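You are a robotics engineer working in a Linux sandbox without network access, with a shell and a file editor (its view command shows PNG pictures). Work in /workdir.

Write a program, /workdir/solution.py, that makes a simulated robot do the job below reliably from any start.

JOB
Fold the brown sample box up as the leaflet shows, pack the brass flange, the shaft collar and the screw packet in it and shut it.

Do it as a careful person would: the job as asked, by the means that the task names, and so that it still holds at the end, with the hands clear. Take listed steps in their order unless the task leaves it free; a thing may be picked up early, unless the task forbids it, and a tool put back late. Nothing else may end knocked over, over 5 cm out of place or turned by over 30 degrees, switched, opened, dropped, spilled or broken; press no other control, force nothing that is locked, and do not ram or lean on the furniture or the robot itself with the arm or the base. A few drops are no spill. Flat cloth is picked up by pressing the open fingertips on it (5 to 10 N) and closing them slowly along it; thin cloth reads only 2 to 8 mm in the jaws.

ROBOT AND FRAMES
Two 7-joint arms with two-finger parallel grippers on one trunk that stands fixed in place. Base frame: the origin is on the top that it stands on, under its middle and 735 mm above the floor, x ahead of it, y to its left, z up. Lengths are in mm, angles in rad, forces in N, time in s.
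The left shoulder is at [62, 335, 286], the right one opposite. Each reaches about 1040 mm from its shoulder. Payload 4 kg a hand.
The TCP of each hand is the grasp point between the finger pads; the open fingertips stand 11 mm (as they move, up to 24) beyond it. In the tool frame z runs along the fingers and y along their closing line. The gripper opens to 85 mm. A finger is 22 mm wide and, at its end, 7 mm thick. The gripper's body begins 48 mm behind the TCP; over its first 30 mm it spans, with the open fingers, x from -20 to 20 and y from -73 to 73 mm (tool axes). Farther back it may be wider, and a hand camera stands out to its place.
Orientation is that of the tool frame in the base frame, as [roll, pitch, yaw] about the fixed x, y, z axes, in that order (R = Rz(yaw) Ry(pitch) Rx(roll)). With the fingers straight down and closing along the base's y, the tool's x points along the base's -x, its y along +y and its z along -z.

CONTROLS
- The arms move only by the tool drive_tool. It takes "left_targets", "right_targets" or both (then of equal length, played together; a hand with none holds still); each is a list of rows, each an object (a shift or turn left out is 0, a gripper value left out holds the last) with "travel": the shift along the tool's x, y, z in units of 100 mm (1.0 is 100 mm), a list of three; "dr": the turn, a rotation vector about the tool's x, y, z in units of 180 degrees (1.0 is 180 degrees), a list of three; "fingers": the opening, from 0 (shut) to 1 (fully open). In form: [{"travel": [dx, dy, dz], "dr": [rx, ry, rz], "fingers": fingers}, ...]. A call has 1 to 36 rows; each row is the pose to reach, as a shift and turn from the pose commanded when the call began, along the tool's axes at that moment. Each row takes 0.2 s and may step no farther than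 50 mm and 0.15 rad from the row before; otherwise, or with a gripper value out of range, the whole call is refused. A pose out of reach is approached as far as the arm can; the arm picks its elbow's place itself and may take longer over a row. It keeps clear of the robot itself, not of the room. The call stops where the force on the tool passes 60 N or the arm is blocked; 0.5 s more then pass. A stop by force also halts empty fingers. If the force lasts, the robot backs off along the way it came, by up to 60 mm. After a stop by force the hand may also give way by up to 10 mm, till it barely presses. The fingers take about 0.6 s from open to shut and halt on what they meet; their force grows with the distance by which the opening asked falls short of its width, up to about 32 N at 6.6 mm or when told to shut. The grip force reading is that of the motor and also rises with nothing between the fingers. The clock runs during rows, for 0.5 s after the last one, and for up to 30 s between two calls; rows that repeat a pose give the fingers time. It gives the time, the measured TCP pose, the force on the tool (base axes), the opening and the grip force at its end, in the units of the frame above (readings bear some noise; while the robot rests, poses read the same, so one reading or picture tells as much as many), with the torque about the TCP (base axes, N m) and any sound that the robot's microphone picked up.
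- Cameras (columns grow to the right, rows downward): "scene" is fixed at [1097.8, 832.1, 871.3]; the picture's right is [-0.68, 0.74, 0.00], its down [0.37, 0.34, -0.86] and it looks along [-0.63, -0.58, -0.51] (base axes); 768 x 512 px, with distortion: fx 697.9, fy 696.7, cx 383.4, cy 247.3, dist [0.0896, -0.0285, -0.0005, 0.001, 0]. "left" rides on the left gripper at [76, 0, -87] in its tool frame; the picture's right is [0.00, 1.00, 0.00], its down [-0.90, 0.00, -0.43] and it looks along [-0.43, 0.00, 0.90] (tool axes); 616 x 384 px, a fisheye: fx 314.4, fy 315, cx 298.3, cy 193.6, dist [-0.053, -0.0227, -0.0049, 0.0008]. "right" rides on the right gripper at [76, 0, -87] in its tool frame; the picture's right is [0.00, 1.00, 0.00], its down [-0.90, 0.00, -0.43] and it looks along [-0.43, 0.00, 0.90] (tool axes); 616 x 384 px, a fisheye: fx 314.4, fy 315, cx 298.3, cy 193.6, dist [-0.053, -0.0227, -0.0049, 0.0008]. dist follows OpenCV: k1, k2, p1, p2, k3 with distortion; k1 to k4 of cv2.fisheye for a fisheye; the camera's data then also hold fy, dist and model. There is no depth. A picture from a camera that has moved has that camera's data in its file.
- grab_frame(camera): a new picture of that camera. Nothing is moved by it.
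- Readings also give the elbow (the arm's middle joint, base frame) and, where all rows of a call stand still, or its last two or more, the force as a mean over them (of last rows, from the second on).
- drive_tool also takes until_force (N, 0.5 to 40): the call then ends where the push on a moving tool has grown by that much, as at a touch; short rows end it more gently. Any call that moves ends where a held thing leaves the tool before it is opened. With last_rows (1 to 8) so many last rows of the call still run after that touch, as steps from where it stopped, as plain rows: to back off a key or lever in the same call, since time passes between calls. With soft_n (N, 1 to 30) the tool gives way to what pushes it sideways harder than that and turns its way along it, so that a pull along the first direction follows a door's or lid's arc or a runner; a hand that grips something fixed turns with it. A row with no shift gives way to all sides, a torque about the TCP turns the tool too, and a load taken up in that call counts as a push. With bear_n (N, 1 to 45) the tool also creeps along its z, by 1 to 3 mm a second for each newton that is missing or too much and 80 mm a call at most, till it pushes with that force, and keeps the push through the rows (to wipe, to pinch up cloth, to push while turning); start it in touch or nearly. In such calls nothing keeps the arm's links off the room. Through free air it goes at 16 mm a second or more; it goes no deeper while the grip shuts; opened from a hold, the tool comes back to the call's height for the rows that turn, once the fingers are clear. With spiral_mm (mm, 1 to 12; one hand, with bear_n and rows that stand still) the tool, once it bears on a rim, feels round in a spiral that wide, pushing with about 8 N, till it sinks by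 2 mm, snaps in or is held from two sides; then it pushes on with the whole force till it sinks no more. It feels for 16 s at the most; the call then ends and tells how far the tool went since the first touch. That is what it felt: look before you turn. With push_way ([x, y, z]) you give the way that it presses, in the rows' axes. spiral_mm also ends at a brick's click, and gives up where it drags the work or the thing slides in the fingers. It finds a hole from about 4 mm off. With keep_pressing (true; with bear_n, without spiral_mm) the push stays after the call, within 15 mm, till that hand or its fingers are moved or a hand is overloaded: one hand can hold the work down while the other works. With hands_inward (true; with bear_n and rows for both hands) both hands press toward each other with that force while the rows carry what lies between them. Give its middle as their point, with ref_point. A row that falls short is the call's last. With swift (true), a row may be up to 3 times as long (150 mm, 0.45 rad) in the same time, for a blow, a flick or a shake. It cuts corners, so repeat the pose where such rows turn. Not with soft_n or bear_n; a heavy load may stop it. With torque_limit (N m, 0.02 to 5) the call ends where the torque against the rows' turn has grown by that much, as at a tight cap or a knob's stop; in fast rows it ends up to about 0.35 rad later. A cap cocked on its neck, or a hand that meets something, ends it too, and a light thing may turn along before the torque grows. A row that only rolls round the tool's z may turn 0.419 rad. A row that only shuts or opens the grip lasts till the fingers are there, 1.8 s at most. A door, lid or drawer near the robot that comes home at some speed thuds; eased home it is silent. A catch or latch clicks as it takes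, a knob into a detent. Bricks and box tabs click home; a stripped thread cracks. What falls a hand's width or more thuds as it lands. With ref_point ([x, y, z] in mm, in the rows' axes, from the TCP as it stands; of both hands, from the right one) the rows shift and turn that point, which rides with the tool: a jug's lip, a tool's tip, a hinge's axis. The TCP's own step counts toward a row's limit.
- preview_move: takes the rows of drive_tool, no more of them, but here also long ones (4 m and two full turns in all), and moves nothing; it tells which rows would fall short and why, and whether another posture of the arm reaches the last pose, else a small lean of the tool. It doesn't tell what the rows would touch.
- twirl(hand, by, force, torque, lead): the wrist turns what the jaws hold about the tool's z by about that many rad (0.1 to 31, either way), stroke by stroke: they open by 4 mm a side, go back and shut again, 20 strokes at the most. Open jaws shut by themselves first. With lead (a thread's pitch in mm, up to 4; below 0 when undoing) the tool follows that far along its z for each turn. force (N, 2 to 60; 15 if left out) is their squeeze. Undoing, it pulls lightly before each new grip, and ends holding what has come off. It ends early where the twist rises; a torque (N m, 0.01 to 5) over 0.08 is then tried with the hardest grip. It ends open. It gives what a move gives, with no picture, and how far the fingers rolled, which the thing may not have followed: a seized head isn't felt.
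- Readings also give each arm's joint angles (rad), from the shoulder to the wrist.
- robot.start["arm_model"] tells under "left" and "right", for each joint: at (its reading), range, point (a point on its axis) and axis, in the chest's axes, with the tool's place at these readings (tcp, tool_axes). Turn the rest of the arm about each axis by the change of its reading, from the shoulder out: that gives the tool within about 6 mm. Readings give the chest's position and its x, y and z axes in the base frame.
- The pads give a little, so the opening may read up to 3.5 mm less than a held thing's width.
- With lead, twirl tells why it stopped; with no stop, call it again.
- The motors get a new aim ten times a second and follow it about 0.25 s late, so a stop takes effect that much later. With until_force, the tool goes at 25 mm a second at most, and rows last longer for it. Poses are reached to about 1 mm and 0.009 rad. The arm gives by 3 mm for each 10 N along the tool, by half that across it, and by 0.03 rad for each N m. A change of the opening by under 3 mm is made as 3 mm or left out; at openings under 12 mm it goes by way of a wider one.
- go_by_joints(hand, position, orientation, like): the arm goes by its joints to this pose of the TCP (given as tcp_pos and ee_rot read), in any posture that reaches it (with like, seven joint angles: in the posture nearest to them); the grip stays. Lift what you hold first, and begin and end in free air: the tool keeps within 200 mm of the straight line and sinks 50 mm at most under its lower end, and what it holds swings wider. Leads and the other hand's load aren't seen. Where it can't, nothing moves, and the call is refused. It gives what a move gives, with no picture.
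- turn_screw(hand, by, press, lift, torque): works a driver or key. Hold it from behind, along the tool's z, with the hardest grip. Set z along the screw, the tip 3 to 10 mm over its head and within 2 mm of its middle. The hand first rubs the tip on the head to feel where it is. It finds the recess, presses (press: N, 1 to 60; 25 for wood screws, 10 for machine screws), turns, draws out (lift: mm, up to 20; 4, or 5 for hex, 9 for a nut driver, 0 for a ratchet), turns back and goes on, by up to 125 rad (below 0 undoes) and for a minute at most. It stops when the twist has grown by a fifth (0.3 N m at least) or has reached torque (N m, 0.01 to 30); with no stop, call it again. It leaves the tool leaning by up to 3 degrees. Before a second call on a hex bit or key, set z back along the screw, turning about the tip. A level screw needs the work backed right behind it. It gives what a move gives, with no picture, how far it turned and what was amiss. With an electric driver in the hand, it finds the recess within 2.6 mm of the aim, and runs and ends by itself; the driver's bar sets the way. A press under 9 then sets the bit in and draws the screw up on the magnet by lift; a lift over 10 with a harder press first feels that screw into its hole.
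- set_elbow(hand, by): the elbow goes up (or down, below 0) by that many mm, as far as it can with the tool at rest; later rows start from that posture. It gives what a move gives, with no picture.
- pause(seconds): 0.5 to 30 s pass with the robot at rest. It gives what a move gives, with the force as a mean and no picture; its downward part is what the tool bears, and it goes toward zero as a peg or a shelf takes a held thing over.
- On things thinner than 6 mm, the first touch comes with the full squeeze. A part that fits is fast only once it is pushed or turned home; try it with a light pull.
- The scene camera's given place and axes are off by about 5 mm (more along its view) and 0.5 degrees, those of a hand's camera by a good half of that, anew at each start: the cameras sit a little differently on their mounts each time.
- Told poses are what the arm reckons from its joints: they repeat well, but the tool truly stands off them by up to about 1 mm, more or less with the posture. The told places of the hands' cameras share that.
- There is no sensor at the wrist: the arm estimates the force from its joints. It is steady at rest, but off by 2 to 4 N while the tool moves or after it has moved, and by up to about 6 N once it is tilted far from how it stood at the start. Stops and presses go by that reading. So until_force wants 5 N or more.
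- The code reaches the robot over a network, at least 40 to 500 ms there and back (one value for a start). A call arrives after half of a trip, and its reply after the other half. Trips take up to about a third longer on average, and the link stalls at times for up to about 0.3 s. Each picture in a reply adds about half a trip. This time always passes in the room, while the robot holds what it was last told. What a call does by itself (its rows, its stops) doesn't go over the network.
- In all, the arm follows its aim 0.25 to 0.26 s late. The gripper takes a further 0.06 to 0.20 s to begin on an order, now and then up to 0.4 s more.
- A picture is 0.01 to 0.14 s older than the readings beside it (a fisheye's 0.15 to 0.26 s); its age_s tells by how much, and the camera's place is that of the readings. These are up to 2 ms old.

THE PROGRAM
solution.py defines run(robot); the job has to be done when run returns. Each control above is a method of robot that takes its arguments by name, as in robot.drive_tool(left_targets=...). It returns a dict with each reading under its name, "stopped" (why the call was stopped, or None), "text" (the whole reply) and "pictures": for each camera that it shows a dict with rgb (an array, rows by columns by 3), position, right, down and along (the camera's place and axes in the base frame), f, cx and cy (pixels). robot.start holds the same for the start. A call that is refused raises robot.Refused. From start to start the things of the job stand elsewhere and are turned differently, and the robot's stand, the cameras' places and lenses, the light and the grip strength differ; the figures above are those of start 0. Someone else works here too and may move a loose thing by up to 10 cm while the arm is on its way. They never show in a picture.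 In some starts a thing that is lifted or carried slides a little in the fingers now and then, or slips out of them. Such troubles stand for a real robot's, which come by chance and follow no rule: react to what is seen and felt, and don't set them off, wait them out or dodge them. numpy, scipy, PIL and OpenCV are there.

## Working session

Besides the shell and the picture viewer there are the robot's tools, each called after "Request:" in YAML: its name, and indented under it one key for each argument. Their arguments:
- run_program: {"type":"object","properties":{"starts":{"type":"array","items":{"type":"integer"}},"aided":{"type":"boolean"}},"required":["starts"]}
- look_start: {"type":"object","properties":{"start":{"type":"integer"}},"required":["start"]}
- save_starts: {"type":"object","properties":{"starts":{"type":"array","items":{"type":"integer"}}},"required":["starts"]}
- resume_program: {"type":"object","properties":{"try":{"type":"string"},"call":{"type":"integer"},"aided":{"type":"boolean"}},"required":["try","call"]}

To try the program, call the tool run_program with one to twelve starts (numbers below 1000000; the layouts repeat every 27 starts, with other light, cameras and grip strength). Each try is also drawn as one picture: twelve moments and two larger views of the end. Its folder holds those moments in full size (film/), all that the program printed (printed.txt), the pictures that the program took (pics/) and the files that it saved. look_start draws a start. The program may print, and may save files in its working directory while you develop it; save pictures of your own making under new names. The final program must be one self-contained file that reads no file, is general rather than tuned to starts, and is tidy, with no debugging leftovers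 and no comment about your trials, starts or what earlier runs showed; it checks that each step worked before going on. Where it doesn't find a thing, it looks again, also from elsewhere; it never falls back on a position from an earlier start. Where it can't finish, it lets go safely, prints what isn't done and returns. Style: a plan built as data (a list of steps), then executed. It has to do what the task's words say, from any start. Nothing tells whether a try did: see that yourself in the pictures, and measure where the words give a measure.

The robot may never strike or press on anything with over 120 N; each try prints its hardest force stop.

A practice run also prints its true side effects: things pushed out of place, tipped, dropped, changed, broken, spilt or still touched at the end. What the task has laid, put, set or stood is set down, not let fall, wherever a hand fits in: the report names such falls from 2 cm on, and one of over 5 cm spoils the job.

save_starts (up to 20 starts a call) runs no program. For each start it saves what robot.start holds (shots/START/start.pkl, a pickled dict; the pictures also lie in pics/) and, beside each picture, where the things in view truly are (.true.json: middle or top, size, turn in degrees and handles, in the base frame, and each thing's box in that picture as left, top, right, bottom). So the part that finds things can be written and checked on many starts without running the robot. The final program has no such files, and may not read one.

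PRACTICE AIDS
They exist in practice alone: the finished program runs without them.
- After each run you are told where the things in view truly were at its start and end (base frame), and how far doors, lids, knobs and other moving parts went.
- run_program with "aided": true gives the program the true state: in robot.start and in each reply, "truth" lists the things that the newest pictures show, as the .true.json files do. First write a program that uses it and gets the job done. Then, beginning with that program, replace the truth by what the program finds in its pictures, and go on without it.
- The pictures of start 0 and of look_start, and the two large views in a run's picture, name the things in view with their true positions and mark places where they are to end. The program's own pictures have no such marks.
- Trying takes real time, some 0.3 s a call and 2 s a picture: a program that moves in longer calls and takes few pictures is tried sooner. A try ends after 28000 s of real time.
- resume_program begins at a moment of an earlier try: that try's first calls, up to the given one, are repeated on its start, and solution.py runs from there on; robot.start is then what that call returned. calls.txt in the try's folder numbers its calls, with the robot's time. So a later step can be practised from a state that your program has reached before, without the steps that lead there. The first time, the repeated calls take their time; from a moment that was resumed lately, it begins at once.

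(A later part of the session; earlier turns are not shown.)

```bash
cd /workdir; cat src/dev.py src/x1.py src/s1.py; cat my/mk.sh my/ld.py my/last.sh my/mock.py
```

```text
# ---- dev hooks
import pickle, time
np.set_printoptions(precision=1, suppress=True, linewidth=200)
LOG=open('log.txt','w'); REC=[]; TRUTH={}; D={'step':'','calls':0,'t0':time.time()}
def log(*a): print(*a,file=LOG,flush=True)
def short(n): return ''.join(w[0] for w in n.split())
class Spy:
    def __init__(s,r): s._r=r; s.Refused=r.Refused; s.start=r.start
    def __getattr__(s,n):
        def f(**k):
            r=getattr(s._r,n)(**k); D['calls']+=1; D['t']=r.get('t',D.get('t'))
            if n=='grab_frame':
                D['truth']=r.get('truth') or []
                for t in D['truth']: TRUTH[t['name'].replace('brown sample box ','')]=t
            else:
                if r['stopped']: log('   STOP',D['calls'],n,r['stopped'])
                if 'short by' in r['text']: log('   SHORT',D['calls'],[l for l in r['text'].split('\n') if 'short by' in l][0][:160])
                if 'heard' in r['text']: log('   HEARD',D['calls'],[l for l in r['text'].split('\n') if 'heard' in l][0][:80])
                if n in('set_elbow','go_by_joints'): log('  ',n,k['hand'],np.round(r[k['hand']+'_joint angles'],2).tolist())
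                for h in HANDS:
                    q=np.array(r[h+'_joint angles'])
                    if h+'_targets' in k:
                        if q[1]<0.03 or abs(q[6])>2.9 or abs(q[4])>2.6 or abs(q[2])>1: log('   JOINTS',D['calls'],h,q.round(2).tolist())
                        D['fmax']=max(D.get('fmax',0),norm(np.array(r[h+'_wrist_force'])))
            return r
        return f
def true_angles(): return {n:t['now'] for n,t in TRUTH.items() if 'now' in t}
_view=Job.view
def view(s,c):
    v=_view(s,c); v.n=len(REC)
    REC.append(dict(camera=c,pic={k:x for k,x in v.picture.items() if k!='rgb'},jpg=cv2.imencode('.png',v.picture['rgb'])[1],truth=D['truth'],step=D['step'],place=s.place,angles=dict(s.angles),items=dict(s.items),mounts={k:m.copy() for k,m in s.mounts.items()},balls=v.in_the_way,call=D['calls']))
    return v
Job.view=view
def err(s):
    b=TRUTH.get('brown sample box')
    return np.r_[s.place[:2]-b['centre'][:2],wrap(s.place[2]-b['yaw'])] if b else ''
_fit=fit_box
def fit_box(*a,**k):
    f=_fit(*a,**k); D['fits']=D.get('fits','')+f' {len(f.found)}/{len(f.missed)}/{f.spread:.2f}'; return f
def wrap_method(name,after):
    f=getattr(Job,name)
    def g(s,*a):
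        r=f(s,*a); after(s,r,*a); return r
    g.__name__=name; setattr(Job,name,g)
def fits(): return D.pop('fits','')
wrap_method('locate',lambda s,r,v: log('  loc',D['calls'],f'v{len(REC)-1}',s.place,'err',err(s),f'moved {r:.1f}',fits()))
wrap_method('find',lambda s,r,n,v=(): log('  find',D['calls'],f'v{len(REC)-1}',n[6:],r,'err',r[:2]-TRUTH[n]['centre'][:2] if n in TRUTH else '',wrap(2*(r[2]-TRUTH[n]['yaw']+90))/2 if 'pack' in n and n in TRUTH else ''))
wrap_method('calibrate',lambda s,r: log('  cal',s.place,'err',err(s),fits(),s.mounts['left'].round(2).tolist(),s.mounts['right'].round(2).tolist()))
wrap_method('survey',lambda s,r: log('  survey',s.place,'err',err(s),fits()))
wrap_method('bring',lambda s,r,k: log('  way',D['calls'],[w is r[0] for w in s.planner.folds[k].ways].index(True),r[1],'margin %.0f'%s.planner.fold_margins(k,s.place[None]).max()))
_judge=Job.judge
def judge(s,fold):
    try: _judge(s,fold)
    finally: log('  true',{short(n):int(a) for n,a in true_angles().items() if abs(a)>2},'\n  mine',{short(n):int(a) for n,a in s.angles.items()},'fmax %.0f'%D.pop('fmax',0))
Job.judge=judge
def before(name,text):
    f=getattr(Job,name)
    def g(s,*a): log('  '+name,D['calls'],text(s,*a)); return f(s,*a)
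    setattr(Job,name,g)
before('transfer',lambda s,n,g,a,b,fl:f'{n[6:]} {g.hand} lean {g.lean} w {g.width} {a} -> {b}')
before('slide',lambda s,sl:f'{sl.hand} {sl.grip.p[0]:.0f} n={len(sl.places)} -> {sl.places[-1]}')
before('drag',lambda s,sl:f'-> {sl.places[-1]}')
def staged(what,f):
    def g(job,*a):
        D['step']=what; log(f"{what} [call {D['calls']} t={D.get('t',0):.0f} real={time.time()-D['t0']:.0f}]")
        if what==STOP_AT: raise SystemExit
        try: return getattr(job,f.__name__)(*a)
        except Trouble as e: log('  TROUBLE',D['calls'],e); raise
    return g
STOP_AT=None
PLAN=[(w,staged(w,f),*a) for w,f,*a in PLAN]
_run=run
def run(robot):
    try: _run(Spy(robot))
    except SystemExit: pass
    finally: pickle.dump(REC,open('rec.pkl','wb'))
def resume(robot,run,v):
    r=pickle.load(open(f'/workdir/runs/{run}/rec.pkl','rb'))[v]; j=Job(Spy(robot)); j.place,j.angles,j.items=r['place'],r['angles'],r['items']; j.mounts.update(r['mounts']); j.note_things(); return j
def ang(): return {short(n):round(a) for n,a in true_angles().items() if abs(a)>.4}
def run(robot):
    j=resume(robot,'048_start24',32); A=j.arms; way=FOLDS[2].ways[0]; hands={'work':'left','hold':'right'}
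    for i,st in enumerate(way[:3]):
        h=hands[st.role]; P=[carried(p,j.place) for p in st.poses]
        if i<2: A.move(h,P)
        else:
            for p in P[:5]:
                A.move(h,[p]); A.picture('right'); print(ang(),in_box_frame(tip_of(A.measured(h)),j.place),A.reply[h+'_wrist_force'])
            A.picture('left')
        if st.press: A.press(h,st.press); print(in_box_frame(tip_of(A.measured(h)),j.place))
import pickle
def run(robot):
    A=Arms(robot,Room()); out=[]
    def shot(c):
        r=robot.grab_frame(camera=c); out.append((c,dict(r['pictures'][c]),r.get('truth'),{h:tuple(p) for h,p in A.told.items()}))
    def J(h): print(h,np.round(A.reply[h+'_joint angles'],2).tolist(),np.round(A.measured(h).p-A.told[h].p,1))
    for h in sorted(HANDS,key=lambda h:abs(A.told[h].p[1])):
        A.unfold(h); shot(h); J(h)
    shot('scene')
    for h in HANDS:
        A.travel(h,upright(h,-30*SIDE[h],OVERHEAD,30*SIDE[h])); shot(h); J(h)
    pickle.dump(out,open('survey.pkl','wb'))
cd /workdir/src; cat [a-i]_*.py $1 > ../solution.py
import sys,time,pickle,json,glob,os
sys.path.insert(0,'/workdir/my')
from cam import load
from top import things
from mont import mont
for f in sorted(glob.glob('/workdir/src/[a-h]_*.py')): exec(compile(open(f).read(),f,'exec'))
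np.set_printoptions(precision=1,suppress=True,linewidth=170)
def survey(run):
    M={c:np.zeros(6) for c in('left','right','scene')}
    return [View(c,p,M,np.vstack([ROBOT]+[arm_balls(h,Pose(*told[h])) for h in HANDS])) for c,p,tr,told in pickle.load(open(f'/workdir/runs/{run}/survey.pkl','rb'))]
def rec(run): return pickle.load(open(glob.glob(f'/workdir/runs/{run}*/rec.pkl')[0],'rb'))
def V(r,M=None):
    v=View(r['camera'],dict(r['pic'],rgb=cv2.imdecode(r['jpg'],1)),M or r['mounts'],r['balls']); v.r=r; return v
def bgr(r): return cv2.imdecode(r['jpg'],1)[...,::-1].copy()
def tr(r): return {t['name'].replace('brown sample box ',''):t for t in r['truth']}
ls -d /workdir/runs/* | sort -t/ -k4 -n | tail -1
import sys; ARGS=sys.argv[1:]; sys.argv=sys.argv[:1]
exec(open('/workdir/my/t5.py').read())
class Mock:
    class Refused(Exception): pass
    def __init__(s,n):
        s.start=pickle.load(open(f'/workdir/shots/{n}/start.pkl','rb')); s.r=dict(s.start); s.calls=s.rows=s.pics=0; s.width=None
    def out(s): s.calls+=1; return dict(s.r,text='',stopped=None)
    def drive_tool(s,**k):
        for h in HANDS:
            if h+'_targets' in k:
                R=Rotation.from_euler('xyz',s.r[h+'_ee_rot']).as_matrix(); p=np.array(s.r[h+'_tcp_pos']); t=k[h+'_targets'][-1]; s.rows+=len(k[h+'_targets'])
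                p=p+R@np.array(t['travel'])*100; R=R@turn(np.array(t['dr'])*180)
                s.r[h+'_tcp_pos']=p; s.r[h+'_ee_rot']=Rotation.from_matrix(R).as_euler('xyz'); s.r[h+'_opening']=max(t['fingers']*85,s.width or 0)
                w=wrist_of(Pose(p,R,0)); s.r[h+'_elbow']=w-FOREARM*forearm_of(h,w)[0]; s.r[h+'_joint angles']=[0,.3,0,1,0,1,0]
        return s.out()
    def pause(s,**k): return s.out()
    set_elbow=pause
class MJ(Job):
    def view(s,c): s.arms.robot.pics+=1
    def survey(s):
        s.overview(0); T=things(s.n); b=T['brown sample box']; s.place=np.array([*b['centre'][:2],b['yaw']]); r=fake_room(s.n); s.room.__dict__.update(r.__dict__)
        for n in ITEMS: s.items[n]=np.array([*T[n]['centre'][:2],T[n]['yaw']-90 if 'packet' in n else 0])
        s.note_things()
    def calibrate(s): s.look_round(1); s.look_round(0)
    def lay_out(s):
        f=f'/tmp/plan{s.n}.pkl'
        if os.path.exists(f): s.planner=pickle.load(open(f,'rb')); s.planner.room=s.room
        else:
            Job.lay_out(s); s.planner.room=None; pickle.dump(s.planner,open(f,'wb')); s.planner.room=s.room
    def locate(s,v): s.note_things(); return 0
    def find(s,n,v=()):
        if s.tg is not None and s.tg[1]: s.items[n]=s.tg[0]
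        if s.tg is not None: s.tg[1]=True
        s.note_things(); return s.items[n]
    def transfer(s,n,g,a,b,fl):
        print(f' <{n[6:9]} {g.hand[0]} lean{np.degrees(np.arccos(-g.pose.R[2,2])):.0f} {b[:2].astype(int) if not fl else "box"}>',end=''); s.arms.robot.width=g.width; s.tg=[b,False]
        try: Job.transfer(s,n,g,a,b,fl)
        finally: s.arms.robot.width=None; s.tg=None
    def slide(s,sl): print(' slide',sl.places[-1].astype(int),end=''); Job.slide(s,sl)
    def drag(s,sl): print(' drag',end=''); Job.drag(s,sl)
search_box=lambda v,a,around,*r: np.array(around)
for n in map(int,ARGS):
    t=time.time(); m=Mock(n); j=MJ(m); j.n=n; j.tg=None; print(n,end=':')
    for name,f,*a in PLAN:
        try: getattr(j,f.__name__)(*a)
        except Trouble as e: print(' !!',name,e,end=''); break
    print(' |',m.calls,m.rows,m.pics,'%.0fs'%(time.time()-t),flush=True)
```

View /workdir/start0/pics/000_scene.png

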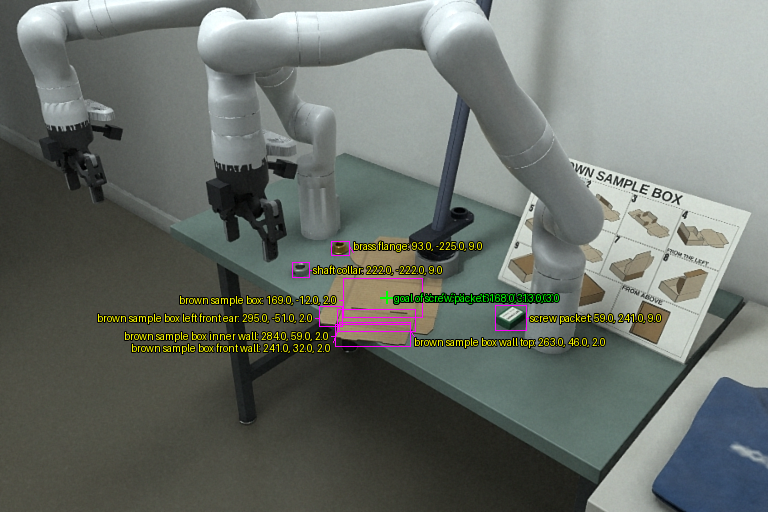

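View /workdir/my/leaf1.png

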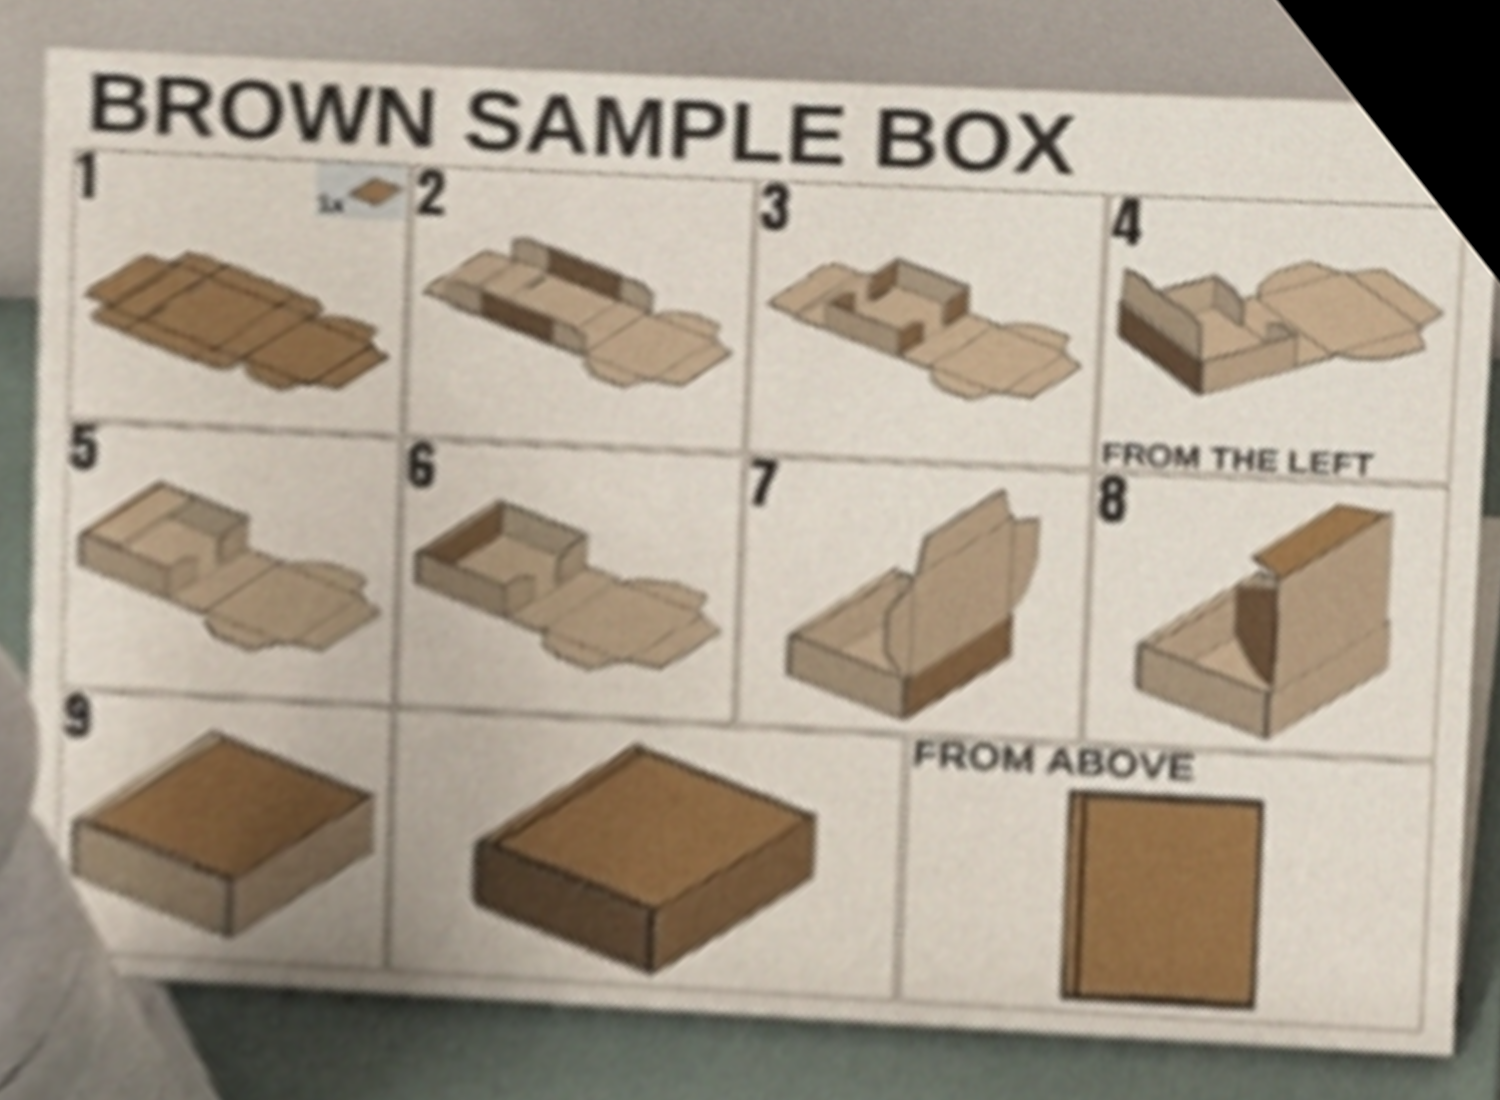

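```bash
cd /workdir; cat my/ops.py; echo ------; cat my/lib0.py; echo -----; cat my/e23.py; cat runs/048_start24/log.txt | cut -c1-200 | head -120
```

```text
def reach(g): return 24-13*g**2.2
class Job:
    def __init__(s,robot):
        s.b=Bot(robot); s.r=s.b.r
        if 'box' not in s.b.truth: s.b.shot('scene'); s.b.shot('left'); s.b.shot('right')
        s.fix()
    def fix(s):
        s.c,s.B=s.b.box(); s.b.O,s.b.B=s.c,s.B
    def W(s,x,y,z): return s.c+s.B@np.array([x,y,z],float)
    def D(s,a): return s.B@np.array([np.cos(np.radians(a)),np.sin(np.radians(a)),0])
    def R(s,cam,ldir=0,ldeg=0):
        R=frame([0,0,-1],s.D(cam)); return lean(R,s.D(ldir),ldeg) if ldeg else R
    def P(s,x,y,z,R,pt=(0,0),g=0):
        p,R=at(s.W(x,y,z),R,(pt[0],pt[1],reach(g))); return p,R,g
    def hand(s,sg): return 'left' if sg*s.B[1,0]>0 else 'right'
    def mv(s,h,way,**kw): return s.b.move(**{h:way},**kw)
    def up(s,h,z=110,g=None):
        p,R=s.b.cmd[h]; s.mv(h,[(np.r_[p[:2],max(z,p[2])],R,g)],v=0)
    def go(s,h,pose):
        s.b.grip[h]=pose[2]; s.b.go(h,pose[0],pose[1])
    def hold(s,h,x,y,cam,ldir,ldeg=12,n=30):
        R=s.R(cam,ldir,ldeg)
        s.go(h,s.P(x,y,70,R)); s.mv(h,[s.P(x,y,7,R)],v=0)
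        s.mv(h,STILL,bear_n=n,keep_pressing=True,push_way=list(R.T@[0,0,-1]))
    def side(s,sg,peak=151,dwell=30):
        h=s.hand(sg); out=0 if sg>0 else 180; R=s.R(out)
        tip=lambda x,y,z: s.P(sg*x,y,z,R,(-11,0))
        def arc(a,r,n,y): a=np.radians(a); return tip(76.5+r*np.cos(a)-n*np.sin(a),y,1.5+r*np.sin(a)+n*np.cos(a))
        s.go(h,tip(128,20,70)); s.mv(h,[tip(128,20,-0.7)],v=0)
        s.mv(h,[arc(0,38,-2.2,20)],step=3)
        s.mv(h,[arc(a,38+max(a-40,0)/10,-2,20) for a in range(5,71,5)])
        s.mv(h,[arc(70,60,-2,20),tip(128,-30,50),tip(128,-30,12)],v=0)
        s.mv(h,[arc(a,36,-3,-30) for a in range(20,61,10)]+[arc(t,36,-1.5,-30) for t in(80,100,120,130,140,peak)])
        s.r.pause(seconds=dwell)
        s.mv(h,[arc(t,36,-1.5,-30) for t in(140,130,120,100,80,70)]+[tip(100,-30,70)])
    def ear(s,sx,sy,gap=12,cam=-90,ld=0,z=5,r=44):
        h=s.hand(sx); R=s.R(cam,-90,ld); G=.6
        def fin(x,y,z,g=G): return s.P(sx*(x+42.5*g),sy*y,z,R,g=g)   # x: pad face of the inner finger
        def arc(a):
            k=a; a=np.radians(a); u=np.array([-np.sin(a),np.cos(a)]); n=np.array([np.cos(a),np.sin(a)])
            C=np.array([(0,11),(0,-11),(-7,11),(-7,-11),(-13,8),(-13,-8)]); d=-C@n; w=np.exp(d-d.max()); c=w@C/w.sum()
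            return fin(*(np.array([76.5,58.5])+(r-max(0,k-60)/10-c@u)*u+(1.5+d.max())*n),z+min(k,60)/15,np.clip((k-30)/60,0,1)*G)
        s.go(h,fin(114,105,70,0)); s.mv(h,[fin(114,105,z,0)],v=0)
        s.mv(h,[arc(a) for a in range(-10,41,10)])
        s.mv(h,[arc(a) for a in range(50,131,10)])
        g=gap/85; s.mv(h,[fin(78-gap,58.5-24,10,g)]*4)
        s.mv(h,[fin(78-gap-4,58.5-24,10,g+8/85),fin(78-gap-4,58.5-24,70,g+8/85)])
    def carry(s,h,name,to,ldir,ldeg,cam,cam2=None,ldir2=None):
        c=np.array(s.b.truth[name]['centre'],float); A=lambda a: rz(a)[:,0]
        R=lean(frame([0,0,-1],A(cam)),A(ldir),ldeg); Q=rz((cam2 or cam)-cam)@R; z=3+20+11*np.sin(np.radians(ldeg))
        s.go(h,(np.r_[c[:2],90],R,.8)); s.mv(h,[(np.r_[c[:2],z],R)],v=0); s.mv(h,[(None,None,0)])
        s.mv(h,[(np.r_[c[:2],90],R),(np.r_[to,90],Q),(np.r_[to,z+.5],Q)],v=0); s.mv(h,[(None,None,.8)]*3+[(np.r_[to,100],Q)])
    def front1(s,h,x=45):
        R=s.R(-90); P=lambda y,z: s.P(x,y,z,R,(-11,0))
        def arc(a,r,n=-2.2): a=np.radians(a); return P(-110-r*np.cos(a)+n*np.sin(a),1.5+r*np.sin(a)+n*np.cos(a))
        s.go(h,P(-167,70)); s.mv(h,[P(-167,-.7)],v=0)
        s.mv(h,[arc(0,47)],step=3)
        s.mv(h,[arc(a,max(43,47-a/5)) for a in range(7,71,7)])
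        s.mv(h,[arc(70,66),P(-160,80)])
    def front2(s,h,x=38):
        R=s.R(0); O=lambda y,z,w: s.P(x,y+w/2,z,R,g=w/85)
        s.go(h,O(-166,70,60)); s.mv(h,[O(-166,8,60)],v=0)
        s.mv(h,[O(-150,14,55),O(-138,22,48),O(-124,30,36),O(-110,34,22)])
        s.mv(h,[O(-107,34,0)]*3)
        arc=lambda a,w=0: O(-61-45*np.cos(np.radians(a))-w/2,24.5+45*np.sin(np.radians(a)),w)
        s.mv(h,[arc(a) for a in(20,30,40,50,60,70,80,90,93)])
        s.r.pause(seconds=20)
        s.mv(h,[arc(a) for a in(90,80,70,60)]+[arc(60,20)]*3+[O(-100,115,30)])
    def front3(s,h,x=45):
        def I(y,z,w,l): Q=s.R(0,-90,l); return s.P(x,y,z,Q,(0,np.sign(Q[:,1]@s.D(90))*w/2),g=w/85)
        s.mv(h,[I(-135,115,0,25),I(-125,80,0,25)],v=0)
        s.mv(h,[I(-110,80,0,25),I(-80,82,0,25),I(-55,82,0,25)])
        s.mv(h,[I(-40,76,0,22),I(-29,67,0,19)])
        s.mv(h,[I(-22,58,0,15),I(-19,50,0,12)])
        s.mv(h,[I(-18,43,0,8),I(-19,36,0,5)])
        s.mv(h,[I(-21,28,0,0),I(-26,21,0,0)])
        s.mv(h,[I(-34,17,0,0),I(-40,16,0,0)])
        s.mv(h,[I(-44,16,0,0),I(-47,16,0,0)]); s.b.shot(h)
        s.mv(h,[I(-25,20,0,0),I(-25,90,0,0)]); s.b.shot(h)
    def turn(s,h,sx,y,cam,to,dyaw,via=(0,0),lift=30):
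        R=s.R(cam); G=lambda z,w: s.P(sx*76.5,y,z,R,g=w/85)
        s.go(h,G(90,30)); s.mv(h,[G(20,30)],v=0); s.mv(h,[(None,None,0)])
        p=s.b.cmd[h][0]; c0=s.c+np.r_[via,0]; to=np.r_[to,0]
        T=lambda c,a,z: (c+rz(a)@(p-s.c)+[0,0,z],rz(a)@R)
        n=int(abs(dyaw)/8)+1
        s.mv(h,[T(c0,0,1),T(c0,0,lift)]+[T(c0,dyaw*i/n,lift) for i in range(1,n+1)]+[T(to,dyaw,lift),T(to,dyaw,0)])
        s.mv(h,[(None,None,.3)]*3); s.up(h,120); s.b.shot(h); s.fix(); print(s.b.angles())
    def tab(s,h,hinge,out,L,peak=174,dwell=10,flip=False):
        R=s.R(out+180*flip); u=np.array([np.cos(np.radians(out)),np.sin(np.radians(out))]); r=L-6.5
        tip=lambda d,z: s.P(*(np.array(hinge)+d*u),z,R,(11 if flip else -11,0))
        def arc(a,r,n): a=np.radians(a); return tip(r*np.cos(a)-n*np.sin(a),1.5+r*np.sin(a)+n*np.cos(a))
        s.go(h,tip(L+8,70)); s.mv(h,[tip(L+8,40),tip(L+8,12),tip(L+8,4),tip(L+8,1.5),tip(L+8,-0.7)],v=0)
        s.mv(h,[arc(0,r,-2.2)],step=3)
        s.mv(h,[arc(a,r,-2) for a in range(6,91,6)])
        s.mv(h,[arc(a,r-2,-1.5) for a in(105,120,135,150,160,peak)])
        s.r.pause(seconds=dwell)
        s.mv(h,[arc(t,r-2,-1.5) for t in(160,145,130,115,100,85,70)]+[tip(25,70)])
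    def lid_up(s,h,x,R,dz=0,dwell=10):
        tip=lambda y,z: s.P(x,y,z+dz,R,(11,0))
        s.go(h,tip(242,90))
        def arc(c,a,r,n=-2): a=np.radians(a); return tip(c+r*np.cos(a)-n*np.sin(a),1.5+r*np.sin(a)+n*np.cos(a))
        s.mv(h,[tip(242,40),tip(242,12),tip(238,4),tip(232,1.5),tip(226,0)],v=0)
        s.mv(h,[arc(106.5,0,114,-1.5),arc(106.5,1.5,111.5)]+[arc(106.5,a,111) for a in(4,8,14,20,30,40,50,60,70,80,90,97)]); s.r.pause(seconds=dwell)
        s.mv(h,[arc(106.5,a,111.5) for a in(85,70,55,45)]+[tip(215,70),tip(215,5)]); s.b.shot(h); print(s.b.angles())
        T=lambda a,o: tip(61.5+45*np.cos(np.radians(a))+1.5-o,12+45*np.sin(np.radians(a)))
        s.mv(h,[tip(170,5),tip(140,9),tip(120,12),tip(109,12)]+[T(a,5) for a in(10,20,30,40,50,60,70)]+[tip(65,55)]); s.b.shot(h); print(s.b.angles())
        return tip
------
import time, pickle
import numpy as np, cv2
from scipy.spatial.transform import Rotation as Rot, Slerp
np.set_printoptions(precision=1, suppress=True, linewidth=160)
_LOG=open('log.txt','w')
def print(*a):
    _LOG.write(' '.join(str(x) for x in a)+'\n'); _LOG.flush()
def unit(v):
    v=np.asarray(v,float); return v/np.linalg.norm(v)
def frame(z,x):
    z=unit(z); x=np.asarray(x,float); x=unit(x-z*(x@z)); return np.column_stack([x,np.cross(z,x),z])
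def rz(d): return Rot.from_euler('z',d,degrees=True).as_matrix()
def rax(a,d): return Rot.from_rotvec(unit(a)*np.radians(d)).as_matrix()
BASE=0
DOWN=frame([0,0,-1],[-1,0,0])
class Count:
    def __init__(s,r): s._r=r; s.n=0; s.start=r.start; s.Refused=r.Refused
    def __getattr__(s,k):
        f=getattr(s._r,k)
        def g(**kw): s.n+=1; return f(**kw)
        return g
class Bot:
    def __init__(s,robot):
        s.r=Count(robot); s.last=robot.start; s.cmd={}; s.grip={}; s.truth={}
        for h in('left','right'):
            s.cmd[h]=s.meas(h); s.grip[h]=s.last[h+'_opening']/85.
        s.note(robot.start); s.n=0; s.arm={h:Arm(robot.start if 'arm_model' in robot.start else pickle.load(open('/workdir/shots/20/start.pkl','rb')),h) for h in('left','right')}; s.O=np.zeros(3); s.B=np.eye(3)
    def note(s,rep):
        if 'left_tcp_pos' in rep: s.last=rep
        tr=rep.get('truth')
        if tr:
            if isinstance(tr,dict): tr=tr.get('things',[])
            for t in tr: s.truth[t['name'].replace('brown sample ','')]=t
    def meas(s,h):
        return np.array(s.last[h+'_tcp_pos'],float), Rot.from_euler('xyz',s.last[h+'_ee_rot']).as_matrix()
    def force(s,h): return np.array(s.last[h+'_wrist_force'])
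    def dense(s,h,way,step,ang):
        p,R=s.cmd[h]; g=s.grip[h]; out=[]
        for w in way:
            q=p if w[0] is None else np.asarray(w[0],float); Q=R if len(w)<2 or w[1] is None else w[1]; f=g if len(w)<3 or w[2] is None else w[2]
            rv=Rot.from_matrix(R.T@Q).as_rotvec()
            n=max(1,int(np.ceil(max(np.linalg.norm(q-p)/step,np.linalg.norm(rv)/ang)-1e-6)))
            for i in range(1,n+1):
                out.append((p+(q-p)*i/n,R@Rot.from_rotvec(rv*i/n).as_matrix(),f))
            p,R,g=q,Q,f
        return out
    def rows(s,h,pts):
        p,R=s.cmd[h]
        return [dict(travel=(R.T@(q-p)/100).tolist(),dr=(Rot.from_matrix(R.T@Q).as_rotvec()/np.pi).tolist(),fingers=float(np.clip(f,0,1))) for q,Q,f in pts]
    def move(s,left=None,right=None,step=40,ang=0.14,v=True,**kw):
        P={h:s.dense(h,w,step,ang) for h,w in(('left',left),('right',right)) if w}
        n=max(len(x) for x in P.values())
        for h in P: P[h]+= [P[h][-1]]*(n-len(P[h]))
        for i in range(0,n,36):
            t0=time.time()
            rep=s.r.drive_tool(**{h+'_targets':s.rows(h,P[h][i:i+36]) for h in P},**kw); s.note(rep); s.n+=1
            for h in P:
                q,Q,f=P[h][i:i+36][-1]; s.cmd[h]=(q,Q); s.grip[h]=f
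                m,M=s.meas(h)
                e=np.linalg.norm(m-q); ra=np.degrees(Rot.from_matrix(Q.T@M).magnitude())
                if v or rep['stopped'] or s.extra(rep): print(f'#{s.r.n+BASE} {h[0]}',s.B.T@(m-s.O),('err '+str(s.B.T@(m-q))) if e>1.5 else '','rot %.1f'%ra if ra>1 else '','F',np.round(s.B.T@s.force(h)).astype(int),'o%.0f'%rep[h+'_opening'] if rep[h+'_opening']>1 else '','c%.0f'%clearance(s) if clearance(s)<25 else '',s.extra(rep),s.angles() if s.truth else '')
                if rep['stopped'] or kw.get('bear_n') or kw.get('soft_n') or np.linalg.norm(m-q)>12: s.cmd[h]=(m,M)
            if rep['stopped']:
                if 'limit' in str(rep['stopped']) or 'limit' in rep['text']: raise SystemExit
                break
        return rep
    def extra(s,rep):
        return [l.replace('hand out of reach, approached as far as the arm can','').replace(' (1 is at the shoulder)','').replace(': the force on the tool changed by as much as was asked; the commanded pose now lies on the row\'s line, as far along as the tool got',' touch') for l in rep['text'].split('\n') if not l.startswith(('t:','left_','right_','chest','pictures','left joints allow','right joints allow','stops so far'))] or ''
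    def preview(s,h,way):
        p,R=s.cmd[h]
        return s.r.preview_move(**{h+'_targets':s.rows(h,[(np.array(w[0],float),w[1],s.grip[h]) for w in way])})
    def joints(s,h,p,R,like=None):
        kw={} if like is None else dict(like=[float(a) for a in like])
        rep=s.r.go_by_joints(hand=h,position=[float(a) for a in p],orientation=Rot.from_matrix(R).as_euler('xyz').tolist(),**kw); s.note(rep); s.n+=1
        s.cmd[h]=s.meas(h); print(f'#{s.n} joints',h,s.cmd[h][0],rep[h+'_joint angles'],rep['stopped'],s.extra(rep)); return rep
    def shot(s,cam,name=None):
        rep=s.r.grab_frame(camera=cam); s.note(rep); s.n+=1
        pic=rep['pictures'][cam]
        if name: pickle.dump((dict(pic),rep.get('truth'),{k:v for k,v in s.last.items() if k not in('pictures','truth')}),open(name+'.pkl','wb'))
        return pic
    def angles(s):
        ab=lambda k:''.join(w[0] for w in k.split()[1:]).upper()
        t=s.truth['box']
        cur={ab(k):round(u['now']) for k,u in sorted(s.truth.items()) if 'now' in u}; cur['|']=f"{t['centre'][0]:.0f},{t['centre'][1]:.0f},{t['centre'][2]:.0f} {t['yaw']:.0f}/{t['tilt']}"
        old=getattr(s,'old',{}); s.old=cur
        return ' '.join(f'{k}={v}' for k,v in cur.items() if v!=old.get(k,0))
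    def box(s):
        t=s.truth['box']; return np.array([t['centre'][0],t['centre'][1],0.]), rz(t['yaw'])
    def go(s,h,p,R,**kw):
        A=s.arm[h]; q=A.solve(np.array(p,float),R,**kw); q0=np.array(s.last[h+'_joint angles'])
        n=int(np.abs(q-q0).max()/0.1)+2; p0=s.cmd[h][0]; way=[]
        for t in np.linspace(0,1,n)[1:]:
            c,C,_,_=A.fk(q0+(q-q0)*t); c[2]=max(c[2],min(p0[2],p[2])); way.append((c,C))
        way[-1]=(p,R); rep=s.move(**{h:way},v=0,step=48,ang=0.148)
        if 'short by' in rep['text'] and np.linalg.norm(s.meas(h)[0]-p)>5: print('GO FAILED',np.round(q,2).tolist(),rep[h+'_joint angles']); raise SystemExit
        if np.linalg.norm(s.meas(h)[0]-s.cmd[h][0])>1.5:
            s.cmd[h]=s.meas(h); rep=s.move(**{h:[(p,R)]},v=0)
        if 0: print('go',h,np.round(q,2).tolist(),np.round(rep[h+'_joint angles'],2).tolist(),s.extra(rep)); return rep
-----
BASE=182
def run(robot):
    j=Job(robot); b=j.b; j.c=np.array([235,60,0]); j.B=rz(0); b.O,b.B=j.c,j.B
    h='left'; tip=j.lid_up(h,30,j.R(-90,0,15),1.8)
    for w in([(58,54),(52,54)],[(46,54),(40,55)],[(32,54),(24,52)],[(15,49),(5,47)],[(-15,45),(-25,44)]):
        j.mv(h,[tip(*p) for p in w]); b.shot(h); print(b.angles())
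    j.mv(h,[tip(-15,120)]); b.shot(h); print(b.angles())
    j.up('right',150); j.r.pause(seconds=20); b.shot(h); print(b.angles())
unfold the arms [call 0 t=0 real=1]
   set_elbow left [-0.32, 0.14, -0.57, 1.69, 0.08, 1.33, 2.88]
find the blank and the items [call 9 t=26 real=23]
  find 18 v4 flange [ 330. -128.    0.] err [-1. -1.] 
  find 18 v4 collar [ 106. -182.    0.] err [-2. -3.] 
  find 18 v4 packet [188.8 284.6  85.9] err [ 2.8 -2.4] 0.9143829345703125
  survey [192.5  43.5  77.8] err [-0.5 -1.5 -0.2]  633/5/0.21
check the cameras [call 18 t=39 real=45]
   set_elbow right [0.99, 0.39, -0.32, 1.9, 0.16, 0.88, -1.74]
  cal [192.5  45.9  78. ] err [-0.5  0.9 -0. ]  350/42/0.22 157/1/0.47 79/0/0.87 220/0/0.31 187/1/0.34 1397/7/0.18 [-2.56, -2.29, 4.57, -0.24, -0.04, -0.22] [-0.78, 1.24, -0.41, 0.07, -0.17, 0.17]
choose where to fold [call 30 t=68 real=73]
fold the right side [call 30 t=68 real=102]
  transfer 30 flange right lean 0 w 28 [ 330. -128.   30.] -> [ 420. -180.  150.]
   set_elbow right [0.4, 0.41, -0.3, 2.14, 0.2, 0.63, -0.32]
  find 33 v9 flange [ 330. -126.    0.] err [-1.  1.] 
   set_elbow right [0.12, 0.62, -0.38, 2.02, 0.41, 0.57, 1.83]
   HEARD 41 heard: thud, thud
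   set_elbow right [0.7, 0.34, 0.47, 2.0, -0.2, 0.86, -2.22]
   set_elbow right [0.35, 0.37, -0.17, 1.92, 0.08, 0.86, 1.54]
   set_elbow right [0.79, 0.35, 0.59, 2.0, -0.25, 0.86, -2.16]
  TROUBLE 62 the brass flange is not to be seen
fold the right side [call 62 t=176 real=204]
  transfer 62 collar right lean 20 w 40 [ 106. -182.   75.] -> [ 340. -320.   60.]
  find 64 v18 collar [ 106. -178.    0.] err [-2.  1.] 
  find 74 v19 collar [ 337.6 -320.7    0. ] err [-2.4 -0.7] 
  way 74 3 left margin 27
  loc 78 v21 [192.8  46.   77.9] err [-0.2  1.  -0.1] moved 0.3  230/3/0.21
  loc 89 v23 [192.7  45.6  78.3] err [0.7 0.6 0.3] moved 0.9  214/8/0.24
  true {'rfe': -7, 'rs': 85, 'rbe': -7} 
  mine {'rs': 84} fmax 27
fold the left side [call 89 t=254 real=311]
  slide 89 right 76 n=9 -> [260. -40. 160.]
  loc 92 v24 [192.7  46.4  78.2] err [0.7 1.4 0.2] moved 0.8  126/4/0.31
   set_elbow right [1.34, 0.24, 0.56, 2.18, -0.18, 0.77, -2.06]
  loc 106 v26 [261.3 -39.1 159.8] err [ 0.3 -0.1 -0.2] moved 1.7  283/9/0.21
  way 106 4 right margin 14
   set_elbow left [1.32, 0.51, -0.15, 1.97, 0.6, 0.83, 0.06]
  loc 112 v28 [261.1 -38.9 159.7] err [ 0.1  0.1 -0.3] moved 0.4  177/10/0.24
  loc 123 v30 [259.9 -39.  160.2] err [-0.1  1.   0.2] moved 1.6  150/16/0.25
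  true {'rfe': -7, 'rs': 75, 'rbe': -7, 'lfe': -32, 'ls': 92, 'lbe': -32} 
  mine {'rs': 76, 'ls': 91} fmax 32
fold the right front ear [call 123 t=352 real=415]
  way 123 0 left margin 19
  loc 127 v32 [259.5 -39.6 160.3] err [-0.5  0.4  0.3] moved 0.8  244/25/0.18
   set_elbow left [1.23, 0.44, 0.21, 1.84, -0.12, 0.87, -2.36]
  loc 143 v36 [267.  -45.1 158.5] err [ 2.  -1.1 -0.5] moved 10.3  207/66/0.19 228/44/0.32
  true {'rs': 85, 'rbe': -8, 'lfe': -32, 'ls': 92, 'lbe': -32} 
  mine {'rs': 81, 'ls': 93, 'rfe': 89} fmax 31
fold the left front ear [call 143 t=390 real=458]
  way 143 0 left margin 26
   set_elbow right [1.06, 0.44, -0.33, 2.16, 0.67, 0.74, 0.87]
  loc 148 v38 [265.6 -43.7 159. ] err [ 0.6  0.3 -0. ] moved 2.3  218/7/0.18
  loc 157 v40 [261.4 -43.1 160.6] err [-0.6 -0.1 -0.4] moved 5.9  199/25/0.22
  true {'rs': 85, 'rbe': -8, 'lfe': -7, 'ls': 92, 'lbe': -32} 
  mine {'rs': 84, 'ls': 93, 'rfe': 89, 'lfe': 89} fmax 31
fold the right back ear [call 157 t=418 real=488]
  way 157 7 left margin 36
   set_elbow left [1.26, 0.56, -0.26, 1.81, 0.19, 0.79, 0.3]
  loc 163 v42 [261.1 -42.1 160.8] err [-0.9  0.9 -0.2] moved 1.1  230/30/0.20
  loc 172 v44 [269.7 -36.4 160.9] err [-0.3  1.6 -0.1] moved 10.4  202/48/0.20
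  true {'rs': 85, 'lfe': -7, 'ls': 92, 'lbe': -32} 
  mine {'rs': 85, 'ls': 92, 'rfe': 89, 'lfe': 89, 'rbe': 89} fmax 31
fold the left back ear [call 172 t=454 real=528]
  way 172 0 right margin 48
   set_elbow left [1.17, 0.41, -0.14, 2.18, 0.68, 0.48, 1.59]
  loc 177 v46 [269.4 -37.  161. ] err [-0.6  1.   0. ] moved 0.7  177/21/0.27
   STOP 178 drive_tool stopped in row 4 (left hand): the force on the tool passed its limit at 60 N (the readings are from after the stop); the commanded pose is now the measured one
  TROUBLE 178 the left hand was stopped: stopped in row 4 (left hand): the force on the tool passed its limit at 60 N (the readings are from after the stop); the commanded pose is now the measured one
fold the left back ear [call 182 t=473 real=547]
  way 182 0 right margin 48
  loc 186 v48 [269.1 -36.8 160.9] err [-0.9  1.2 -0.1] moved 0.4  205/19/0.27
  loc 195 v50 [270.5 -36.7 160.6] err [ 0.5  1.3 -0.4] moved 1.7  196/10/0.25
  true {'rs': 85, 'lfe': -7, 'ls': 86, 'lbe': 88} 
  mine {'rs': 84, 'ls': 88, 'rfe': 89, 'lfe': 89, 'rbe': 89, 'lbe': 89} fmax 31
fold the front wall [call 195 t=490 real=573]
  way 195 4 left margin 42
   set_elbow left [1.08, 0.4, 0.56, 2.16, -0.33, 0.66, -1.51]
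   set_elbow left [1.37, 0.46, 0.44, 1.84, -0.24, 0.89, -2.22]
  loc 208 v54 [270.6 -36.8 160.8] err [ 0.6  1.2 -0.2] moved 0.5  101/34/0.31 262/39/0.23
   STOP 213 drive_tool stopped in row 6 (left hand): the force on the tool passed its limit at 60 N (the readings are from after the stop); the commanded pose is now the measured one
  TROUBLE 213 the left hand was stopped: stopped in row 6 (left hand): the force on the tool passed its limit at 60 N (the readings are from after the stop); the commanded pose is now the measured one
fold the front wall [call 217 t=542 real=614]
  way 217 4 left margin 42
   set_elbow left [1.38, 0.44, 0.46, 1.83, -0.24, 0.92, -2.22]
  loc 228 v58 [267.5 -36.2 160.8] err [ 0.5  0.8 -0.2] moved 3.2  100/39/0.32 262/33/0.23
   set_elbow left [1.02, 0.36, 0.49, 2.15, -0.27, 0.68, -1.58]
   set_elbow left [1.16, 0.42, 0.13, 1.83, -0.06, 0.9, -2.39]
   set_elbow left [1.05, 0.44, -0.15, 1.8, 0.09, 0.91, 2.07]
   set_elbow right [0.54, 0.28, -0.54, 2.15, 0.2, 0.76, 2.1]
  loc 265 v66 [265.9 -36.3 161.2] err [-1.1  0.7  0.2] moved 1.8  163/53/0.37 236/81/0.35 286/74/0.24 337/49/0.21
  true {'rs': 83, 'lfe': -7, 'ls': 86, 'lbe': 88} 
  mine {'rs': 84, 'ls': 85, 'rfe': 89, 'lfe': 89, 'rbe': 88, 'lbe': 88, 'fw': 49, 'wt': 29, 'iw': 0} fmax 28
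fold the inner wall [call 265 t=673 real=728]
  way 265 4 left margin 24
   set_elbow left [1.32, 0.43, 0.35, 1.83, -0.18, 0.91, -2.28]
   JOINTS 275 right [1.76, 0.4, 1.18, 2.19, -0.5, 0.86, -1.66]
   set_elbow right [1.54, 0.3, 0.85, 2.18, -0.32, 0.79, -1.87]
   set_elbow left [0.87, 0.48, -0.42, 1.79, 0.24, 0.93, 1.93]
  loc 290 v74 [265.7 -36.  161.2] err [-1.3  1.   0.2] moved 0.4  156/68/0.43 237/80/0.35 287/72/0.24 337/45/0.22
   set_elbow left [1.44, 0.45, 0.52, 1.84, -0.28, 0.93, -2.19]
   JOINTS 310 right [1.75, 0.37, 1.14, 2.19, -0.46, 0.84, -1.7]
   set_elbow right [1.45, 0.27, 0.73, 2.18, -0.26, 0.77, -1.95]
  loc 318 v80 [266.1 -36.5 161.2] err [-0.9  0.5  0.2] moved 0.6  120/49/0.44 233/92/0.35 279/50/0.23
  true {'rs': 77, 'lfe': -7, 'ls': 86, 'lbe': 88} 
  mine {'rs': 79, 'ls': 84, 'rfe': 89, 'lfe': 89, 'rbe': 88, 'lbe': 87, 'fw': 90, 'wt': 92, 'iw': 88} fmax 30
pack the brass flange [call 318 t=808 real=824]
  transfer 318 flange right lean 0 w 28 [ 420. -180.  150.] -> [299.5 -65.8 161.2]
   set_elbow right [0.18, 0.52, -0.28, 1.99, 0.22, 0.67, 2.02]
   JOINTS 322 right [1.21, 0.35, 1.03, 2.19, -0.42, 0.82, -1.87]
   set_elbow right [0.87, 0.39, 0.72, 2.02, -0.35, 0.85, -2.05]
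   set_elbow right [0.7, 0.36, 0.46, 2.01, -0.22, 0.82, -2.2]
  TROUBLE 338 the brass flange is not to be seen
pack the brass flange [call 338 t=872 real=865]
  transfer 338 flange right lean 0 w 28 [ 420. -180.  150.] -> [299.5 -65.8 161.2]
   JOINTS 341 right [1.33, 0.39, 1.21, 2.17, -0.48, 0.89, -1.79]
   JOINTS 342 right [1.15, 0.51, 1.15, 2.01, -0.57, 0.99, -1.82]
   set_elbow right [0.58, 0.33, 0.31, 1.99, -0.13, 0.84, -2.29]
   set_elbow right [0.12, 0.41, -0.47, 1.91, 0.24, 0.88, 1.38]
   JOINTS 350 left [0.31, 0.16, 1.09, 1.73, -0.14, 1.35, -0.42]
   set_elbow left [0.31, 0.16, 1.09, 1.73, -0.14, 1.35, -0.42]
```

```bash
cd /workdir/runs; for d in 047_* 045_* 044_* 048* 049*; do echo $d; ls -l --time-style=full-iso $d | awk '{print $7,$9}' | sed 's/\.[0-9]* / /' | tr '\n' ';'; echo; done; head -30 048_start24/calls.txt; cat 048_start24/printed.txt | tail -30
```

```text
047_start12
 ;00:00:00 calls.txt;09:18:02 film;00:00:00 film.png;09:17:53 pics;09:17:55 printed.txt;09:17:22 solution.py;
047_start2
 ;00:00:00 calls.txt;09:17:56 film;00:00:00 film.png;09:17:48 pics;09:17:49 printed.txt;09:17:22 solution.py;
047_start23
 ;00:00:00 calls.txt;09:18:14 film;00:00:00 film.png;09:18:06 pics;09:18:07 printed.txt;09:17:23 solution.py;
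047_start26
 ;00:00:00 calls.txt;09:18:02 film;00:00:00 film.png;09:17:53 pics;09:17:55 printed.txt;09:17:21 solution.py;
045_start12
 ;00:00:00 calls.txt;08:58:27 film;00:00:00 film.png;08:58:21 pics;08:58:21 printed.txt;08:57:57 solution.py;08:58:21 survey.pkl;
045_start23
 ;00:00:00 calls.txt;08:58:28 film;00:00:00 film.png;08:58:22 pics;08:58:22 printed.txt;08:57:59 solution.py;08:58:22 survey.pkl;
045_start26
 ;00:00:00 calls.txt;08:58:34 film;00:00:00 film.png;08:58:28 pics;08:58:28 printed.txt;08:58:03 solution.py;08:58:28 survey.pkl;
045_start3
 ;00:00:00 calls.txt;08:58:32 film;00:00:00 film.png;08:58:26 pics;08:58:26 printed.txt;08:58:01 solution.py;08:58:26 survey.pkl;
044_start12
 ;00:00:00 calls.txt;08:56:46 film;00:00:00 film.png;08:56:36 pics;08:56:39 printed.txt;08:56:36 solution.py;
044_start19
 ;00:00:00 calls.txt;08:56:59 film;00:00:00 film.png;08:56:54 pics;08:56:54 printed.txt;08:56:37 solution.py;08:56:54 survey.pkl;
044_start2
 ;00:00:00 calls.txt;08:57:00 film;00:00:00 film.png;08:56:54 pics;08:56:54 printed.txt;08:56:36 solution.py;08:56:54 survey.pkl;
048_start24
 ;00:00:00 calls.txt;09:55:41 film;00:00:00 film.png;09:55:16 log.txt;09:55:15 pics;09:55:16 printed.txt;09:55:16 rec.pkl;09:38:42 solution.py;
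049_start24
 ;00:00:00 calls.txt;10:02:33 film;00:00:00 film.png;09:57:18 log.txt;10:02:11 pics;10:02:09 printed.txt;09:57:17 solution.py;
1 2.2 s drive_tool
2 3.5 s drive_tool
3 11.5 s drive_tool
4 12.8 s drive_tool
5 13.8 s drive_tool
6 15.0 s drive_tool
7 16.9 s set_elbow
8 25.0 s drive_tool
9 26.1 s drive_tool
10 27.1 s drive_tool
11 27.3 s grab_frame
12 28.4 s drive_tool
13 28.7 s grab_frame
14 33.9 s drive_tool
15 34.2 s grab_frame
16 39.2 s drive_tool
17 39.5 s grab_frame
18 41.4 s grab_frame
19 45.4 s drive_tool
20 45.7 s grab_frame
21 49.2 s drive_tool
22 51.7 s drive_tool
23 53.2 s set_elbow
24 53.5 s grab_frame
25 57.0 s drive_tool
26 60.4 s drive_tool
27 60.7 s grab_frame
28 63.6 s drive_tool
29 67.5 s drive_tool
30 67.8 s grab_frame
Trying to fold the right side: the brass flange is not to be seen.
Trying to fold the left back ear: the left hand was stopped: stopped in row 4 (left hand): the force on the tool passed its limit at 60 N (the readings are from after the stop); the commanded pose is now the measured one.
Trying to fold the front wall: the left hand was stopped: stopped in row 6 (left hand): the force on the tool passed its limit at 60 N (the readings are from after the stop); the commanded pose is now the measured one.
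Trying to pack the brass flange: the brass flange is not to be seen.
Trying to pack the brass flange: the brass flange is not to be seen.
Trying to pack the brass flange: the brass flange is not to be seen.
Trying to pack the brass flange: the brass flange is not to be seen.
Not done: pack the brass flange; pack the shaft collar; pack the screw packet; fold the right lid wing; fold the left lid wing; fold the lid flap; fold the lid
```

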